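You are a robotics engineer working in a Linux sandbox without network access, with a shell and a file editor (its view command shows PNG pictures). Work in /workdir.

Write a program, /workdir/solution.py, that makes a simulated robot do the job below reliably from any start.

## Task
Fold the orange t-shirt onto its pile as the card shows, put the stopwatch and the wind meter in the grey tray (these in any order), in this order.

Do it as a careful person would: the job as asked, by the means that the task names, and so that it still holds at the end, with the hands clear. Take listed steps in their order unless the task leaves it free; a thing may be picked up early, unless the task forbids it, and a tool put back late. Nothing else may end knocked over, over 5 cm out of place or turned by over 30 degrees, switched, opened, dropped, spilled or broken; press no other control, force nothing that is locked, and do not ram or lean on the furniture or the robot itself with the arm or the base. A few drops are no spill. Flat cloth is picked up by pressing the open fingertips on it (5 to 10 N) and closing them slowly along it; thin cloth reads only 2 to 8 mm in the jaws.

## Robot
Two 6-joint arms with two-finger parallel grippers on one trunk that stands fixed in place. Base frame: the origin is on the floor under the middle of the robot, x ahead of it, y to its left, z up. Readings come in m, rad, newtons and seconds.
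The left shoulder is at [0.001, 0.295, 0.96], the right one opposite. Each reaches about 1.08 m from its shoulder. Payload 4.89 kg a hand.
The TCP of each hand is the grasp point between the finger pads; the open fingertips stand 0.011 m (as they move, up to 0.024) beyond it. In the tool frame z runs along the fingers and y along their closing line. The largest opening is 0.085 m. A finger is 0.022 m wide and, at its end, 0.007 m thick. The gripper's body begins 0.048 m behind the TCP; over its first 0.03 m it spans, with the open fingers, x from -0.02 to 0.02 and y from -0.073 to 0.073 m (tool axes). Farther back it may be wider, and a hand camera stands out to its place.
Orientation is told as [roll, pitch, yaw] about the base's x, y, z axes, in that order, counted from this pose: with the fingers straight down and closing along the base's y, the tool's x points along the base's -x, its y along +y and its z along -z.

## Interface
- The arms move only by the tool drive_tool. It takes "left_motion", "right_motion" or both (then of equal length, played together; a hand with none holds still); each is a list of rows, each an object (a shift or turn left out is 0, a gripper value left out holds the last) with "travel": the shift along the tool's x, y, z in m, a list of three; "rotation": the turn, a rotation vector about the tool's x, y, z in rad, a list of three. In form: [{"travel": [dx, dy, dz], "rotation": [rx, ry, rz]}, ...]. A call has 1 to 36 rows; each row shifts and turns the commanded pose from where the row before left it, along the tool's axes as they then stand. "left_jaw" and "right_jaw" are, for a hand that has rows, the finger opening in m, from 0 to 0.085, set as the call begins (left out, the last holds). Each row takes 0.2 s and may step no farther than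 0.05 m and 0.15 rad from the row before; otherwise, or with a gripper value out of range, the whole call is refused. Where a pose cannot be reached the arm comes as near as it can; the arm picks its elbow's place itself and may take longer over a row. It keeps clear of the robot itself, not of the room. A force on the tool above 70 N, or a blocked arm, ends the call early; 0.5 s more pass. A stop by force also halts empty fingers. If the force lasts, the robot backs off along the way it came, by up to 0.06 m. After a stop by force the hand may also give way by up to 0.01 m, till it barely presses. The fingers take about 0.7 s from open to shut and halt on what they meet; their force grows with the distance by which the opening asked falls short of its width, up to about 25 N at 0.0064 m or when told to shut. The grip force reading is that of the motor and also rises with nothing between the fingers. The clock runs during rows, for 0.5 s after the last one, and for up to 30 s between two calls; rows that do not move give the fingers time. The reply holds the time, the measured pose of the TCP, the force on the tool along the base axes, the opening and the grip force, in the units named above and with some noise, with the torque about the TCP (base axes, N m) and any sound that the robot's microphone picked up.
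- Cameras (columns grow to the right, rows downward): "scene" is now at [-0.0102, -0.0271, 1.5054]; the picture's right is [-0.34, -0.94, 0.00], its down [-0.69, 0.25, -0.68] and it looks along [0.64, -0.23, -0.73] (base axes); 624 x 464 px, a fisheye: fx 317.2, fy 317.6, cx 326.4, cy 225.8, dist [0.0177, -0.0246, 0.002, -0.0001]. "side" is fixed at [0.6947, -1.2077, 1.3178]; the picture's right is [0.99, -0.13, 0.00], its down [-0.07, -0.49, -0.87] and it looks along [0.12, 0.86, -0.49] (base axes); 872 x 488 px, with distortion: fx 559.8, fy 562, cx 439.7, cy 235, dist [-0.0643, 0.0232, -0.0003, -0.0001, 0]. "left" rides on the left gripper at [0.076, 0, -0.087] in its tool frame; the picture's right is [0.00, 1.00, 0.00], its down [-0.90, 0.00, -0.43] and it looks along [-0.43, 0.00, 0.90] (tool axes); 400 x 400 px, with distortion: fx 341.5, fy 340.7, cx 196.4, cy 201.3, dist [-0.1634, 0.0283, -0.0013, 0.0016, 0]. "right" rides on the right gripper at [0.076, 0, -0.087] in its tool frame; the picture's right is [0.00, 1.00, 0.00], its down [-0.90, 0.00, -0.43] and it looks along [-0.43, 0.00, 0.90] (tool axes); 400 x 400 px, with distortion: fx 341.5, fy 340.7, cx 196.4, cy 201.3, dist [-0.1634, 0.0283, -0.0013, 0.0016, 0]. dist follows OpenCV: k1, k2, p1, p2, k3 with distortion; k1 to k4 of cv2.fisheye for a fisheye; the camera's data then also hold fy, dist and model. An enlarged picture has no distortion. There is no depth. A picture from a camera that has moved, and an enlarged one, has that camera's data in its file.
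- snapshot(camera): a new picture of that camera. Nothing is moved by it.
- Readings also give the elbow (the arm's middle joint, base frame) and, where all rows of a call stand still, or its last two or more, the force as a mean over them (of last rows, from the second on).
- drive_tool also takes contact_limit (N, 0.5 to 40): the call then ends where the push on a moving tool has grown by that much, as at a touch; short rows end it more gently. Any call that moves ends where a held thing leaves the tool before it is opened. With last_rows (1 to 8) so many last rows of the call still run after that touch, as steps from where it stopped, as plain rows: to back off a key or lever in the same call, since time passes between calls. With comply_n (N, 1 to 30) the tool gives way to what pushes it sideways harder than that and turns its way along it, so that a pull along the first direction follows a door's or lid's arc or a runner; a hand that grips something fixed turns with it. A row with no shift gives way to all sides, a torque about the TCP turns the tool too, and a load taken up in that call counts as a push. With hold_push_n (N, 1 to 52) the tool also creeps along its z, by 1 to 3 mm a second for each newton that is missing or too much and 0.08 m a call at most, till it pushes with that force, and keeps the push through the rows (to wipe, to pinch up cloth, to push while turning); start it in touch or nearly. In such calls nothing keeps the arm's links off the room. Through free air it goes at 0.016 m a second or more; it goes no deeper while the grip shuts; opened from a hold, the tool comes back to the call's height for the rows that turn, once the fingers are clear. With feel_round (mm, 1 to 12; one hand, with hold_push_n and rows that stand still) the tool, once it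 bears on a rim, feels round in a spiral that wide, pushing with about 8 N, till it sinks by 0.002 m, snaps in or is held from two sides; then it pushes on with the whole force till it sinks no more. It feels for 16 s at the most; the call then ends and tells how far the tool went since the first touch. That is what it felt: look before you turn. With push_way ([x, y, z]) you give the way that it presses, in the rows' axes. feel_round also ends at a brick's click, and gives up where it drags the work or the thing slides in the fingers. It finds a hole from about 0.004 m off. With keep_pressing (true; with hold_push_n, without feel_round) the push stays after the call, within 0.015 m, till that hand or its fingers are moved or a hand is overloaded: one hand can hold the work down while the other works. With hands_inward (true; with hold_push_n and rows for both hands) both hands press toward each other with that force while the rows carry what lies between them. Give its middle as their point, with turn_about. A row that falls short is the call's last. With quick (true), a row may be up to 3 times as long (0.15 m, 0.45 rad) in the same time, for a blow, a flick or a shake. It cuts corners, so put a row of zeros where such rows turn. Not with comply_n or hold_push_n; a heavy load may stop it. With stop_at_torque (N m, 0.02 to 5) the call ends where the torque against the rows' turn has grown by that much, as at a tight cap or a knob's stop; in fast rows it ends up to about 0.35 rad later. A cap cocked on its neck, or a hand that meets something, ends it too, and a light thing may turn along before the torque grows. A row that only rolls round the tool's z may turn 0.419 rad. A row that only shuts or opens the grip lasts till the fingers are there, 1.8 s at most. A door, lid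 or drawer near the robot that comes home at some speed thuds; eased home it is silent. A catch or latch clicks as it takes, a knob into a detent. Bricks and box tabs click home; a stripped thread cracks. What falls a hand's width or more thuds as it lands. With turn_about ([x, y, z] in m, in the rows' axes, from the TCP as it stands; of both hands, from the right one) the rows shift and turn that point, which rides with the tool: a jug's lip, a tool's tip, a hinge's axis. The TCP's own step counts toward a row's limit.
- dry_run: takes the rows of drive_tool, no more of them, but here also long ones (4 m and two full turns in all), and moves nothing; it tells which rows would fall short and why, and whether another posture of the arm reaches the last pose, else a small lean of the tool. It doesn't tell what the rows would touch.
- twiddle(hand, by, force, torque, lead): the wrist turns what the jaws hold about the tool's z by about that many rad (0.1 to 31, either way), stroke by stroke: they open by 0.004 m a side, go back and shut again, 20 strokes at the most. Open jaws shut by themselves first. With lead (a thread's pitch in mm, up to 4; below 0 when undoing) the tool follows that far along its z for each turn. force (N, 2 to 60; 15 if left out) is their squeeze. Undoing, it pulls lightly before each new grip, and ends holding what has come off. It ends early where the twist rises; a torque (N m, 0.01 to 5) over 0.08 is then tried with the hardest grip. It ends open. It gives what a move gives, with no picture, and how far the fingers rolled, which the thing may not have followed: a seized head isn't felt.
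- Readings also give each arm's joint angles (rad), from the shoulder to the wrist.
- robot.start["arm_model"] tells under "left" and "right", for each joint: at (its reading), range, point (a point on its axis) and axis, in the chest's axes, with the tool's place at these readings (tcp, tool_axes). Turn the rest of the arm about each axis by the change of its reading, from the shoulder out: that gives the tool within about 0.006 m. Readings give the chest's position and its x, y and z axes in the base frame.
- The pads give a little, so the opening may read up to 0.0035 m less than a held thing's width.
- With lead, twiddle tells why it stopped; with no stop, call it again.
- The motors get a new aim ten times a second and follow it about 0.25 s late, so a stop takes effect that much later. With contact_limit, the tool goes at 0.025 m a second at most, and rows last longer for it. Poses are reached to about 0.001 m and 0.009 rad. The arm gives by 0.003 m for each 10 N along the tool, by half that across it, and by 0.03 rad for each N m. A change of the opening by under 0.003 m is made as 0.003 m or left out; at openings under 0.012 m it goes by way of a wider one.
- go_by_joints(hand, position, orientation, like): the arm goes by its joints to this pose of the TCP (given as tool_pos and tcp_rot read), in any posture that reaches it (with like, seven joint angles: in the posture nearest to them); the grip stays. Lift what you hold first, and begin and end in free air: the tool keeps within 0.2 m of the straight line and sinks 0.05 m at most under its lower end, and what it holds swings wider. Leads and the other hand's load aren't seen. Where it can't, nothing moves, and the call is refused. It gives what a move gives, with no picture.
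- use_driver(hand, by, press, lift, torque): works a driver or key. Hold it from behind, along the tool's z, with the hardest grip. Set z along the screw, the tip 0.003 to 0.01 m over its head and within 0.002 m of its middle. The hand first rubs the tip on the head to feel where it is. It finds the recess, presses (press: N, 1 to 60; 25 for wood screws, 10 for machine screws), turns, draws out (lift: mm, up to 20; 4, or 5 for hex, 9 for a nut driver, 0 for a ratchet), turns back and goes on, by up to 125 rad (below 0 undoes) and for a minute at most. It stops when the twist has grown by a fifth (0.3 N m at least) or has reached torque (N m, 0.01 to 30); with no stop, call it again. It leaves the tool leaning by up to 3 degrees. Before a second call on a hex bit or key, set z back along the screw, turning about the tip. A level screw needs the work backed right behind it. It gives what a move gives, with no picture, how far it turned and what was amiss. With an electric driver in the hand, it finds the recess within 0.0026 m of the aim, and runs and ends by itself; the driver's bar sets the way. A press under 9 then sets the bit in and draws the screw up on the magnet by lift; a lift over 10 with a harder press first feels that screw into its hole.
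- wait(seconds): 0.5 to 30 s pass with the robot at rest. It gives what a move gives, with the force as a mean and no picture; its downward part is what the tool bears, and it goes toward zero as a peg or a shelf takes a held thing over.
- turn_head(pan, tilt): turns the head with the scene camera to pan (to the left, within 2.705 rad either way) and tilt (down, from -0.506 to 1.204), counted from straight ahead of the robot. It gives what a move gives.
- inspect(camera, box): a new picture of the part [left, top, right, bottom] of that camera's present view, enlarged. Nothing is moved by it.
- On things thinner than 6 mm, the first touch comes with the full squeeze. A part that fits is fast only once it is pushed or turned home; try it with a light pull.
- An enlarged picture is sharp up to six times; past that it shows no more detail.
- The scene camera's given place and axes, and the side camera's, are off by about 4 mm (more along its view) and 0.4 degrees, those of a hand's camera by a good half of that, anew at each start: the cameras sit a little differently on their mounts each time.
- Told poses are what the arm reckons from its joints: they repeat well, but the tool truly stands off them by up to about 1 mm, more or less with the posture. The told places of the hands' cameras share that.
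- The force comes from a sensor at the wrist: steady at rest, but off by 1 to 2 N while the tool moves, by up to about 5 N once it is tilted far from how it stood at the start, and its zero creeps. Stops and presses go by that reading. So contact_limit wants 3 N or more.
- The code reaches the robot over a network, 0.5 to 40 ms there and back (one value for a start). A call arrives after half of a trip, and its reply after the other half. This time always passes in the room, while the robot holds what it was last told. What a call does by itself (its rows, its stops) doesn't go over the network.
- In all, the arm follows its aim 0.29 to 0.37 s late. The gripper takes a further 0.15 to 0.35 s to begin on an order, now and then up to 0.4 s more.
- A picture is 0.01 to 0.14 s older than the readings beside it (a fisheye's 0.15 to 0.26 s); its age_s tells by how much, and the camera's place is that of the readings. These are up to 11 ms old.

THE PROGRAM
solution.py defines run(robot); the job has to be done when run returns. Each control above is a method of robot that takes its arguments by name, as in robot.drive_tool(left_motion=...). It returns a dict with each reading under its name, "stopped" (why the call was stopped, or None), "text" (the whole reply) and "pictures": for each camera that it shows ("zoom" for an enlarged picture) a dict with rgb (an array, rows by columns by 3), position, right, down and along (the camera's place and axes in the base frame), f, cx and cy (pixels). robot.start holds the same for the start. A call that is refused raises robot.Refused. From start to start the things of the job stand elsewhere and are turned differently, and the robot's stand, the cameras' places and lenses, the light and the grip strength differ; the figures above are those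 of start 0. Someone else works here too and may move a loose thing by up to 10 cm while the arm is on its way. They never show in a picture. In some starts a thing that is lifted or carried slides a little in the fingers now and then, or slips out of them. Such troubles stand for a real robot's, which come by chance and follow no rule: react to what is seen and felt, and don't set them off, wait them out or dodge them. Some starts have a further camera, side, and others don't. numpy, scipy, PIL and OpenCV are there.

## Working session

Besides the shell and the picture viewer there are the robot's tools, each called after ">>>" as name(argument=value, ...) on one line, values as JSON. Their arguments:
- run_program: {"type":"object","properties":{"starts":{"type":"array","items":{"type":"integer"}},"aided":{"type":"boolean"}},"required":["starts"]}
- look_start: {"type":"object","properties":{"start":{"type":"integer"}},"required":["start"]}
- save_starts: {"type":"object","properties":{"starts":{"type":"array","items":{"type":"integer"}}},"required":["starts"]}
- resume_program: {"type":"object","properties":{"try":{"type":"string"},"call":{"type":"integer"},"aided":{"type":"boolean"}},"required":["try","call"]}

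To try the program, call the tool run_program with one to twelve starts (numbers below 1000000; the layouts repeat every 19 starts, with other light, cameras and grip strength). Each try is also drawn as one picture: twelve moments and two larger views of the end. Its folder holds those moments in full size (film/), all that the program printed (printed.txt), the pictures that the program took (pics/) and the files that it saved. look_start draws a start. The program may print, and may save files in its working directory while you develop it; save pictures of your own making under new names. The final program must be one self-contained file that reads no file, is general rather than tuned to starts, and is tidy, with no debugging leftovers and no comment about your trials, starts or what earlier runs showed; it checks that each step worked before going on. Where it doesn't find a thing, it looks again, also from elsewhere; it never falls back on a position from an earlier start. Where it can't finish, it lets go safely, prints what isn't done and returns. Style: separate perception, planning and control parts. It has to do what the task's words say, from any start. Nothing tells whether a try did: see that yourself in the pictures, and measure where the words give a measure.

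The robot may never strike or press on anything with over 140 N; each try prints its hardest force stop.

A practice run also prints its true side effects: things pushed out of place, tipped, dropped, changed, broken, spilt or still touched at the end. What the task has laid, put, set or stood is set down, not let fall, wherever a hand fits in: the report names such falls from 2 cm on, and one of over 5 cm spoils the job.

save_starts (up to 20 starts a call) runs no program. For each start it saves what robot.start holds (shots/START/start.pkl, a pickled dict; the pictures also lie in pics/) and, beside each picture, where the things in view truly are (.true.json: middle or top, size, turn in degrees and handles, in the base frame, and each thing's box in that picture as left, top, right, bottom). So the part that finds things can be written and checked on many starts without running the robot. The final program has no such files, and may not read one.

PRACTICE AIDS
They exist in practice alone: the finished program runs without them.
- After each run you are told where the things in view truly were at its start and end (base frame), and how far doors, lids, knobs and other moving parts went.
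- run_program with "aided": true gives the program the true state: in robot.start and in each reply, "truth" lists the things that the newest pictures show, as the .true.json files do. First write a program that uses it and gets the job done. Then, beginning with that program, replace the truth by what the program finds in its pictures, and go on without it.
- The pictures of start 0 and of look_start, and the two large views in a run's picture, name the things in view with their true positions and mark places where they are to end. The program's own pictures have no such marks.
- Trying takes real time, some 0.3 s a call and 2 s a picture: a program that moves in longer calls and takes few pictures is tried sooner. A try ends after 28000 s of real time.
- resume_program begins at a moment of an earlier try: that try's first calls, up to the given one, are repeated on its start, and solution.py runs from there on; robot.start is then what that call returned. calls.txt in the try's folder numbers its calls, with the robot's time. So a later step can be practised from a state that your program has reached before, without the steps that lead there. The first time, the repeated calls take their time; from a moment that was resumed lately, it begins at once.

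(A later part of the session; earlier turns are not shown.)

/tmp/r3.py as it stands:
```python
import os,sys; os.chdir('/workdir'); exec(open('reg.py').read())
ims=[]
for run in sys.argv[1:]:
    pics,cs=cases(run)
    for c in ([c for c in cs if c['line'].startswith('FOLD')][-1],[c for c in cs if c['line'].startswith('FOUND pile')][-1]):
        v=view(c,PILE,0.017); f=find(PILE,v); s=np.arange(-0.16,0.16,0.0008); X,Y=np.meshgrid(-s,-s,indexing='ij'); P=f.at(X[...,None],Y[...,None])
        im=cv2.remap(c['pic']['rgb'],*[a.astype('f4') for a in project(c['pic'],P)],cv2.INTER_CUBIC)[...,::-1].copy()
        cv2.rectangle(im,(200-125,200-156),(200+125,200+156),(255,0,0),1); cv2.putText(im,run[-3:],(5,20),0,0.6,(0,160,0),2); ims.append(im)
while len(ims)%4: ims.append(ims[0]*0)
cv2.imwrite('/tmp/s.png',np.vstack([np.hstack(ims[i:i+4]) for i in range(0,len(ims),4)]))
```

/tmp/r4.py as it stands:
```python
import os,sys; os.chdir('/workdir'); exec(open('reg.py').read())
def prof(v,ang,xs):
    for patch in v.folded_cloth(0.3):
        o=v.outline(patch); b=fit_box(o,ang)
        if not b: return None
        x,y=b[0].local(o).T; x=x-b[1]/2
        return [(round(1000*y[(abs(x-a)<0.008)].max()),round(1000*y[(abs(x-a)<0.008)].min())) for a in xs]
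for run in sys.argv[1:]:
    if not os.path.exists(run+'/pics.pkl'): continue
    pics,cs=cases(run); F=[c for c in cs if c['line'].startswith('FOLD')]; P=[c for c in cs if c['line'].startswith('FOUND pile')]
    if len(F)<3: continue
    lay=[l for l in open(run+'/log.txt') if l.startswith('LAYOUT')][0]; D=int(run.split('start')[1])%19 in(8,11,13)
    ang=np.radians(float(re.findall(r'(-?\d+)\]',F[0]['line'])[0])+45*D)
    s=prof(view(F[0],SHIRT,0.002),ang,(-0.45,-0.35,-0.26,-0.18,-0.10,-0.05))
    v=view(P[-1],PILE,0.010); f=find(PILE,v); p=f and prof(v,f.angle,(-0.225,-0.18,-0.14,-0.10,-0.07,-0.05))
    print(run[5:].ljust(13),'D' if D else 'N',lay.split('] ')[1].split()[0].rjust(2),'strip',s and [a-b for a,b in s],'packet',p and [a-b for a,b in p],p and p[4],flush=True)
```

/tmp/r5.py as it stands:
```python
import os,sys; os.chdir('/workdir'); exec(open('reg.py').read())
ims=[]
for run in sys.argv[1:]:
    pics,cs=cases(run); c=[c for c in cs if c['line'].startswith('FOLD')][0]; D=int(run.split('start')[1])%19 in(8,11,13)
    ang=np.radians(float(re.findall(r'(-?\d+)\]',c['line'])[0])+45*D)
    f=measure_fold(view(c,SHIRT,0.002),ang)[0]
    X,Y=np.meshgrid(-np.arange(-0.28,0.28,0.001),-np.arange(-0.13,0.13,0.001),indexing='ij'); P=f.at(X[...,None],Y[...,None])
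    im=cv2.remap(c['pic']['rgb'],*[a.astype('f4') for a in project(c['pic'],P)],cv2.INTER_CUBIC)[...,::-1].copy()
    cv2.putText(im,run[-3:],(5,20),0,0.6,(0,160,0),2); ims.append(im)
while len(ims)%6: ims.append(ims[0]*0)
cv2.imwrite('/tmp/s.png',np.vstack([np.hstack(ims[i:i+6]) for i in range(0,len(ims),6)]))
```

>>> run_program(starts=[127,146,184,201,163,207,224,209,218,29], aided=true)

```text
start 127: the program ran to its end; ended at 649 s after 236 calls; force stops 0; side effects: none; picture: runs/039_start127/film.png
truly, at the start (base frame, m): orange t-shirt middle [0.742, 0.487, 0.742], its own corners (two of the hem, then the upper outer ends) [[0.429, 0.433, 0.742], [0.687, 0.175, 0.743], [1.026, 0.383, 0.743], [0.637, 0.771, 0.743]], the middle of its top edge [0.9, 0.646, 0.742], 100% lying open; stopwatch middle [0.875, 0.29, 0.749], turned -65.0 degrees; grey tray top [0.398, 0.585, 0.744], turned -43.0 degrees; wind meter middle [0.992, 0.259, 0.749], turned 40.0 degrees; open day tray middle [0.398, 0.585, 0.752], turned -43.0 degrees; spare servo pack middle [0.481, -0.396, 0.74], turned 39.0 degrees; spare receiver pack middle [0.573, -0.304, 0.74], turned 50.0 degrees; folded orange t-shirt middle [0.525, 0.846, 0.771], turned -44.0 degrees; folded orange t-shirt middle [0.528, 0.856, 0.75], turned -46.0 degrees
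truly, at the end (base frame, m): orange t-shirt middle [0.512, 0.853, 0.794], its own corners (two of the hem, then the upper outer ends) [[0.547, 0.941, 0.793], [0.592, 0.893, 0.791], [0.503, 0.929, 0.807], [0.563, 0.878, 0.795]], the middle of its top edge [0.589, 0.948, 0.772], 27% lying open; stopwatch middle [0.377, 0.608, 0.753], turned -130.0 degrees; grey tray top [0.399, 0.587, 0.744], turned -43.0 degrees; wind meter middle [0.42, 0.567, 0.753], turned -43.0 degrees
truly, parts that move: blue tool box lid turns from 0 (shut) to 100 (open) degrees: -0 at the start, -0 to -0 on the way, -0 at the end

start 146: the program ran to its end; ended at 660 s after 245 calls; force stops 0; side effects: none; picture: runs/039_start146/film.png
truly, at the start (base frame, m): orange t-shirt middle [0.742, 0.487, 0.742], its own corners (two of the hem, then the upper outer ends) [[0.429, 0.433, 0.742], [0.687, 0.175, 0.743], [1.026, 0.383, 0.743], [0.637, 0.771, 0.743]], the middle of its top edge [0.9, 0.646, 0.742], 100% lying open; stopwatch middle [0.875, 0.29, 0.749], turned -65.0 degrees; grey tray top [0.398, 0.585, 0.744], turned -43.0 degrees; wind meter middle [0.992, 0.259, 0.749], turned 40.0 degrees; open day tray middle [0.398, 0.585, 0.752], turned -43.0 degrees; spare receiver pack middle [0.573, -0.304, 0.74], turned 50.0 degrees; folded orange t-shirt middle [0.525, 0.846, 0.771], turned -44.0 degrees; folded orange t-shirt middle [0.528, 0.856, 0.75], turned -46.0 degrees
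truly, at the end (base frame, m): orange t-shirt middle [0.514, 0.84, 0.794], its own corners (two of the hem, then the upper outer ends) [[0.536, 0.936, 0.79], [0.609, 0.847, 0.793], [0.51, 0.917, 0.803], [0.539, 0.906, 0.791]], the middle of its top edge [0.613, 0.922, 0.781], 29% lying open; stopwatch middle [0.378, 0.606, 0.753], turned -129.0 degrees; grey tray top [0.398, 0.588, 0.744], turned -43.0 degrees; wind meter middle [0.419, 0.568, 0.753], turned -43.0 degrees
truly, parts that move: blue tool box lid turns from 0 (shut) to 100 (open) degrees: -0 at the start, -0 to -0 on the way, -0 at the end

start 184: the program ran to its end; ended at 742 s after 281 calls; force stops 0; side effects: none; picture: runs/039_start184/film.png
truly, at the start (base frame, m): orange t-shirt middle [0.742, 0.487, 0.742], its own corners (two of the hem, then the upper outer ends) [[0.429, 0.433, 0.742], [0.687, 0.175, 0.743], [1.026, 0.383, 0.743], [0.637, 0.771, 0.743]], the middle of its top edge [0.9, 0.646, 0.742], 100% lying open; stopwatch middle [0.875, 0.29, 0.749], turned -65.0 degrees; grey tray top [0.398, 0.585, 0.744], turned -43.0 degrees; wind meter middle [0.992, 0.259, 0.749], turned 40.0 degrees; open day tray middle [0.398, 0.585, 0.752], turned -43.0 degrees; folded orange t-shirt middle [0.525, 0.846, 0.771], turned -44.0 degrees; spare receiver pack middle [0.573, -0.304, 0.74], turned 50.0 degrees; folded orange t-shirt middle [0.528, 0.856, 0.75], turned -46.0 degrees
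truly, at the end (base frame, m): orange t-shirt middle [0.521, 0.845, 0.794], its own corners (two of the hem, then the upper outer ends) [[0.572, 0.916, 0.787], [0.613, 0.855, 0.789], [0.517, 0.925, 0.798], [0.585, 0.861, 0.791]], the middle of its top edge [0.614, 0.93, 0.771], 27% lying open; stopwatch middle [0.375, 0.607, 0.753], turned -130.0 degrees; grey tray top [0.398, 0.585, 0.744], turned -43.0 degrees; wind meter middle [0.419, 0.565, 0.753], turned -43.0 degrees
truly, parts that move: blue tool box lid turns from 0 (shut) to 100 (open) degrees: -0 at the start, -0 to -0 on the way, -0 at the end

start 201: the program ran to its end; ended at 726 s after 281 calls; force stops 0; side effects: none; picture: runs/039_start201/film.png
truly, at the start (base frame, m): orange t-shirt middle [0.706, 0.523, 0.742], its own corners (two of the hem, then the upper outer ends) [[0.394, 0.468, 0.742], [0.652, 0.21, 0.743], [0.99, 0.418, 0.743], [0.602, 0.806, 0.743]], the middle of its top edge [0.865, 0.681, 0.742], 100% lying open; stopwatch middle [0.982, 0.229, 0.749], turned 21.0 degrees; grey tray top [0.347, 0.62, 0.744], turned -45.0 degrees; wind meter middle [0.889, 0.19, 0.749], turned -137.0 degrees; open day tray middle [0.347, 0.62, 0.752], turned -45.0 degrees; folded orange t-shirt middle [0.49, 0.882, 0.771], turned -44.0 degrees; folded orange t-shirt middle [0.493, 0.891, 0.75], turned -46.0 degrees; spare receiver pack middle [0.537, -0.269, 0.74], turned 50.0 degrees
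truly, at the end (base frame, m): orange t-shirt middle [0.478, 0.882, 0.793], its own corners (two of the hem, then the upper outer ends) [[0.513, 0.97, 0.785], [0.574, 0.913, 0.786], [0.477, 0.959, 0.798], [0.503, 0.927, 0.786]], the middle of its top edge [0.573, 0.968, 0.77], 28% lying open; stopwatch middle [0.327, 0.64, 0.753], turned 46.0 degrees; grey tray top [0.348, 0.62, 0.744], turned -45.0 degrees; wind meter middle [0.368, 0.598, 0.753], turned 135.0 degrees
truly, parts that move: blue tool box lid turns from 0 (shut) to 100 (open) degrees: -0 at the start, -0 to -0 on the way, -0 at the end; blue tool box latch turns from 0 (shut) to 80 (open) degrees: -0 at the start, -0 to -0 on the way, -0 at the end

start 163: the program ran to its end; ended at 631 s after 236 calls; force stops 0; side effects: none; picture: runs/039_start163/film.png
truly, at the start (base frame, m): orange t-shirt middle [0.706, 0.523, 0.742], its own corners (two of the hem, then the upper outer ends) [[0.394, 0.468, 0.742], [0.652, 0.21, 0.743], [0.99, 0.418, 0.743], [0.602, 0.806, 0.743]], the middle of its top edge [0.865, 0.681, 0.742], 100% lying open; stopwatch middle [0.982, 0.229, 0.749], turned 21.0 degrees; grey tray top [0.347, 0.62, 0.744], turned -45.0 degrees; wind meter middle [0.889, 0.19, 0.749], turned -137.0 degrees; spare servo pack middle [0.445, -0.361, 0.74], turned 39.0 degrees; open day tray middle [0.347, 0.62, 0.752], turned -45.0 degrees; spare receiver pack middle [0.537, -0.269, 0.74], turned 50.0 degrees
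truly, at the end (base frame, m): orange t-shirt middle [0.473, 0.895, 0.793], its own corners (two of the hem, then the upper outer ends) [[0.501, 1.001, 0.788], [0.574, 0.936, 0.786], [0.456, 0.971, 0.799], [0.505, 0.947, 0.79]], the middle of its top edge [0.547, 0.994, 0.77], 27% lying open; stopwatch middle [0.329, 0.64, 0.753], turned 43.0 degrees; grey tray top [0.348, 0.621, 0.744], turned -45.0 degrees; wind meter middle [0.368, 0.599, 0.753], turned 135.0 degrees
truly, parts that move: blue tool box lid turns from 0 (shut) to 100 (open) degrees: -0 at the start, -0 to -0 on the way, -0 at the end; blue tool box latch turns from 0 (shut) to 80 (open) degrees: -0 at the start, -0 to -0 on the way, -0 at the end

start 207: the program ran to its end; ended at 493 s after 183 calls; force stops 0; side effects: none; picture: runs/039_start207/film.png
truly, at the start (base frame, m): orange t-shirt middle [0.869, -0.33, 0.742], its own corners (two of the hem, then the upper outer ends) [[0.609, -0.147, 0.742], [0.61, -0.512, 0.743], [0.996, -0.604, 0.743], [0.996, -0.055, 0.743]], the middle of its top edge [1.093, -0.33, 0.742], 100% lying open; stopwatch middle [0.831, -0.614, 0.749], turned -75.0 degrees; grey tray top [0.708, 0.016, 0.744], turned -85.0 degrees; wind meter middle [0.847, -0.721, 0.749], turned 128.0 degrees; open day tray middle [0.708, 0.016, 0.752], turned -85.0 degrees
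truly, at the end (base frame, m): orange t-shirt middle [0.956, 0.084, 0.794], its own corners (two of the hem, then the upper outer ends) [[1.041, 0.142, 0.785], [1.033, 0.06, 0.784], [1.003, 0.134, 0.79], [1.032, 0.047, 0.806]], the middle of its top edge [1.083, 0.096, 0.777], 29% lying open; stopwatch middle [0.713, -0.011, 0.753], turned 6.0 degrees; grey tray top [0.71, 0.017, 0.744], turned -85.0 degrees; wind meter middle [0.707, 0.046, 0.753], turned 95.0 degrees; spare receiver pack middle [0.19, -0.77, 0.74], turned 5.0 degrees; spare servo pack middle [0.06, -0.77, 0.74], turned -6.0 degrees
truly, parts that move: blue tool box lid turns from 0 (shut) to 100 (open) degrees: -0 at the start, -0 to -0 on the way, -0 at the end

start 224: the program ran to its end; ended at 493 s after 179 calls; force stops 0; side effects: none; picture: runs/039_start224/film.png
truly, at the start (base frame, m): orange t-shirt middle [0.869, -0.23, 0.742], its own corners (two of the hem, then the upper outer ends) [[0.609, -0.047, 0.742], [0.609, -0.412, 0.743], [0.996, -0.504, 0.743], [0.996, 0.045, 0.743]], the middle of its top edge [1.093, -0.23, 0.742], 100% lying open; stopwatch middle [0.834, -0.461, 0.749], turned -56.0 degrees; grey tray top [0.74, 0.121, 0.744], turned -95.0 degrees; wind meter middle [0.698, -0.619, 0.749], turned -129.0 degrees; open day tray middle [0.74, 0.121, 0.752], turned -95.0 degrees; spare receiver pack middle [0.19, -0.67, 0.74], turned 5.0 degrees
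truly, at the end (base frame, m): orange t-shirt middle [0.954, 0.188, 0.794], its own corners (two of the hem, then the upper outer ends) [[1.039, 0.27, 0.787], [1.047, 0.155, 0.784], [1.002, 0.252, 0.803], [1.005, 0.21, 0.793]], the middle of its top edge [1.084, 0.183, 0.775], 29% lying open; stopwatch middle [0.74, 0.094, 0.753], turned -9.0 degrees; grey tray top [0.742, 0.122, 0.744], turned -95.0 degrees; wind meter middle [0.745, 0.151, 0.753], turned -95.0 degrees; spare receiver pack middle [0.19, -0.67, 0.74], turned 5.0 degrees
truly, parts that move: blue tool box lid turns from 0 (shut) to 100 (open) degrees: -0 at the start, -0 to -0 on the way, -0 at the end

start 209: the program ran to its end; ended at 478 s after 180 calls; force stops 0; side effects: none; picture: runs/039_start209/film.png
truly, at the start (base frame, m): orange t-shirt middle [0.869, -0.23, 0.742], its own corners (two of the hem, then the upper outer ends) [[0.609, -0.047, 0.742], [0.609, -0.412, 0.743], [0.996, -0.504, 0.743], [0.996, 0.045, 0.743]], the middle of its top edge [1.093, -0.23, 0.742], 100% lying open; stopwatch middle [0.806, -0.457, 0.749], turned -58.0 degrees; grey tray top [0.738, 0.119, 0.744], turned -106.0 degrees; wind meter middle [0.794, -0.681, 0.749], turned 108.0 degrees; open day tray middle [0.738, 0.119, 0.752], turned -106.0 degrees
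truly, at the end (base frame, m): orange t-shirt middle [0.958, 0.18, 0.794], its own corners (two of the hem, then the upper outer ends) [[1.043, 0.231, 0.784], [1.038, 0.157, 0.796], [1.008, 0.245, 0.801], [1.014, 0.183, 0.795]], the middle of its top edge [1.084, 0.183, 0.772], 27% lying open; stopwatch middle [0.734, 0.092, 0.753], turned -18.0 degrees; grey tray top [0.741, 0.117, 0.744], turned -106.0 degrees; wind meter middle [0.749, 0.146, 0.753], turned 74.0 degrees; spare receiver pack middle [0.19, -0.67, 0.74], turned 5.0 degrees
truly, parts that move: blue tool box lid turns from 0 (shut) to 100 (open) degrees: -0 at the start, -0 to -0 on the way, -0 at the end

start 218: the program ran to its end; ended at 492 s after 180 calls; force stops 0; side effects: none; picture: runs/039_start218/film.png
truly, at the start (base frame, m): orange t-shirt middle [0.869, -0.23, 0.742], its own corners (two of the hem, then the upper outer ends) [[0.609, -0.047, 0.742], [0.609, -0.412, 0.743], [0.996, -0.504, 0.743], [0.996, 0.045, 0.743]], the middle of its top edge [1.093, -0.23, 0.742], 100% lying open; stopwatch middle [0.87, -0.603, 0.749], turned -178.0 degrees; grey tray top [0.737, 0.119, 0.744], turned -91.0 degrees; wind meter middle [0.699, -0.548, 0.749], turned -177.0 degrees; open day tray middle [0.737, 0.119, 0.752], turned -91.0 degrees; spare receiver pack middle [0.19, -0.67, 0.74], turned 5.0 degrees
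truly, at the end (base frame, m): orange t-shirt middle [0.956, 0.188, 0.793], its own corners (two of the hem, then the upper outer ends) [[1.042, 0.27, 0.791], [1.045, 0.166, 0.786], [1.012, 0.248, 0.799], [1.008, 0.213, 0.789]], the middle of its top edge [1.083, 0.184, 0.774], 28% lying open; stopwatch middle [0.738, 0.093, 0.753], turned -174.0 degrees; grey tray top [0.739, 0.119, 0.744], turned -90.0 degrees; wind meter middle [0.741, 0.149, 0.753], turned -90.0 degrees; spare receiver pack middle [0.19, -0.67, 0.74], turned 5.0 degrees
truly, parts that move: blue tool box lid turns from 0 (shut) to 100 (open) degrees: -0 at the start, -0 to -0 on the way, -0 at the end

start 29: the program ran to its end; ended at 486 s after 180 calls; force stops 0; side effects: none; picture: runs/039_start29/film.png
truly, at the start (base frame, m): orange t-shirt middle [0.869, -0.28, 0.742], its own corners (two of the hem, then the upper outer ends) [[0.609, -0.097, 0.742], [0.61, -0.462, 0.743], [0.996, -0.554, 0.743], [0.996, -0.005, 0.743]], the middle of its top edge [1.093, -0.28, 0.742], 100% lying open; stopwatch middle [0.796, -0.565, 0.749], turned -108.0 degrees; grey tray top [0.733, 0.056, 0.744], turned -102.0 degrees; wind meter middle [0.689, -0.679, 0.749], turned -102.0 degrees; spare receiver pack middle [0.19, -0.72, 0.74], turned 5.0 degrees; open day tray middle [0.733, 0.056, 0.752], turned -102.0 degrees; spare servo pack middle [0.06, -0.72, 0.74], turned -6.0 degrees
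truly, at the end (base frame, m): orange t-shirt middle [0.952, 0.134, 0.793], its own corners (two of the hem, then the upper outer ends) [[1.041, 0.186, 0.784], [1.04, 0.112, 0.79], [1.002, 0.203, 0.803], [1.008, 0.144, 0.793]], the middle of its top edge [1.08, 0.137, 0.775], 28% lying open; stopwatch middle [0.728, 0.025, 0.753], turned 165.0 degrees; grey tray top [0.733, 0.055, 0.744], turned -101.0 degrees; wind meter middle [0.74, 0.083, 0.753], turned -101.0 degrees; spare receiver pack middle [0.19, -0.72, 0.74], turned 5.0 degrees
truly, parts that move: blue tool box lid turns from 0 (shut) to 100 (open) degrees: -0 at the start, -0 to -0 on the way, -0 at the end
```

```bash
cd /workdir && export OMP_NUM_THREADS=1 OPENBLAS_NUM_THREADS=1; cat runs/039_*/printed.txt; python3 /tmp/r4.py runs/039_*; python3 /tmp/r5.py runs/039_*; cp /tmp/s.png /tmp/s5.png; python3 /tmp/r3.py runs/039_*; for r in runs/039_*; do echo $r; grep -E "^FOLD" $r/log.txt | cut -c1-100 | tr '\n' ' '; echo; grep TRUE $r/log.txt | tail -1; done
```

```text
039_start127  D -1 strip [197, 193, 188, 184, 182, 175] packet [197, 208, 218, 219, 217, 217] (108, -109)
039_start146  D -1 strip [201, 198, 193, 189, 184, 181] packet [195, 207, 215, 219, 221, 222] (114, -107)
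039_start163  D -1 strip [200, 193, 189, 185, 180, 177] packet [192, 201, 205, 208, 210, 211] (105, -105)
039_start184  D -1 strip [192, 187, 186, 181, 174, 169] packet [182, 191, 199, 204, 209, 208] (103, -106)
039_start201  D -1 strip [196, 192, 191, 186, 182, 181] packet [192, 199, 204, 210, 212, 211] (105, -107)
039_start207  N  1 strip [201, 196, 192, 188, 183, 184] packet [196, 198, 205, 213, 221, 223] (112, -109)
039_start209  N -1 strip [193, 187, 185, 179, 175, 170] packet [188, 192, 200, 201, 202, 202] (102, -100)
039_start218  N -1 strip [199, 185, 181, 176, 170, 171] packet [187, 202, 216, 222, 214, 206] (108, -106)
039_start224  N -1 strip [201, 192, 184, 178, 175, 171] packet [193, 207, 220, 222, 218, 220] (110, -108)
039_start29   N -1 strip [198, 188, 183, 177, 171, 170] packet [191, 197, 201, 206, 208, 206] (107, -101)
runs/039_start127
FOLD  [0.806, -0.224, 66] L 0.493 W 0.186 out 0.009 m_25 FOLD  [0.702, 0.23, 85] L 0.229 W 0.202 out 0.003 m_28 FOLD  [0.694, 0.217, 90] L 0.252 W 0.211 out 0.005 m_29 
TRUE  top 0.037 [ 4. 15.] [[94, 45, 12], [86, -20, 10], [57, 71, 26], [56, -8, 14], [126, 17, -9]]
runs/039_start146
FOLD  [0.774, -0.209, 74] L 0.491 W 0.191 out 0.008 m_26 FOLD  [0.715, 0.254, 86] L 0.226 W 0.199 out 0.005 m_29 FOLD  [0.712, 0.243, 83] L 0.247 W 0.208 out 0.012 m_30 
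TRUE  top 0.032 [-4.  7.] [[84, 52, 9], [63, -61, 12], [53, 60, 22], [63, 31, 10], [123, -16, 0]]
runs/039_start163
FOLD  [0.801, -0.223, 66] L 0.491 W 0.186 out 0.011 m_25 FOLD  [0.707, 0.222, 85] L 0.225 W 0.198 out 0.005 m_28 FOLD  [0.702, 0.214, 87] L 0.251 W 0.201 out 0.010 m_29 
TRUE  top 0.031 [5. 9.] [[107, 48, 7], [97, -49, 5], [56, 67, 18], [66, 13, 9], [129, 7, -11]]
runs/039_start184
FOLD  [0.803, -0.224, 67] L 0.490 W 0.183 out 0.006 m_37 FOLD  [0.706, 0.229, 85] L 0.227 W 0.200 out 0.005 m_40 FOLD  [0.706, 0.223, 94] L 0.259 W 0.198 out 0.010 m_41 
TRUE  top 0.034 [ 2. -1.] [[89, 12, 6], [73, -60, 8], [57, 58, 17], [58, -36, 10], [128, -9, -10]]
runs/039_start201
FOLD  [0.8, -0.22, 65] L 0.490 W 0.188 out 0.004 m_37 FOLD  [0.711, 0.223, 88] L 0.225 W 0.199 out 0.004 m_40 FOLD  [0.71, 0.214, 90] L 0.256 W 0.200 out 0.006 m_41 
TRUE  top 0.030 [1. 3.] [[90, 35, 4], [87, -49, 5], [58, 55, 17], [51, 14, 5], [128, -12, -11]]
runs/039_start207
FOLD  [0.852, 0.142, 0] L 0.487 W 0.192 out 0.004 m_15 FOLD  [0.848, 0.414, 1] L 0.228 W 0.200 out 0.002 m_18 FOLD  [0.847, 0.42, -2] L 0.250 W 0.206 out 0.013 m_19 
TRUE  top 0.034 [-4.  2.] [[84, 56, 4], [72, -26, 3], [46, 50, 9], [70, -39, 25], [124, 8, -4]]
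runs/039_start209
FOLD  [0.845, 0.034, 2] L 0.484 W 0.183 out 0.009 m_15 FOLD  [0.788, 0.408, 0] L 0.225 W 0.197 out 0.003 m_18 FOLD  [0.785, 0.41, -2] L 0.251 W 0.195 out 0.005 m_19 
TRUE  top 0.032 [-0. -1.] [[88, 45, 3], [79, -28, 15], [53, 61, 20], [56, -1, 14], [126, -5, -9]]
runs/039_start218
FOLD  [0.833, 0.024, 5] L 0.481 W 0.178 out 0.015 m_15 FOLD  [0.787, 0.402, 2] L 0.226 W 0.198 out 0.004 m_18 FOLD  [0.784, 0.404, -2] L 0.257 W 0.201 out 0.014 m_19 
TRUE  top 0.030 [0. 1.] [[92, 77, 10], [87, -27, 5], [60, 57, 18], [54, 22, 8], [126, -12, -7]]
runs/039_start224
FOLD  [0.848, 0.034, 2] L 0.487 W 0.183 out 0.016 m_15 FOLD  [0.788, 0.404, 0] L 0.227 W 0.200 out 0.003 m_18 FOLD  [0.786, 0.408, -2] L 0.254 W 0.206 out 0.009 m_19 
TRUE  top 0.031 [-3.  4.] [[88, 80, 6], [88, -35, 3], [50, 65, 22], [50, 23, 12], [127, -10, -6]]
runs/039_start29
FOLD  [0.844, 0.105, 2] L 0.481 W 0.180 out 0.010 m_15 FOLD  [0.817, 0.407, 0] L 0.227 W 0.200 out 0.003 m_18 FOLD  [0.816, 0.406, 1] L 0.253 W 0.197 out 0.005 m_19 
TRUE  top 0.032 [-3.  0.] [[89, 47, 3], [84, -26, 9], [51, 66, 22], [53, 7, 12], [125, -4, -6]]
```

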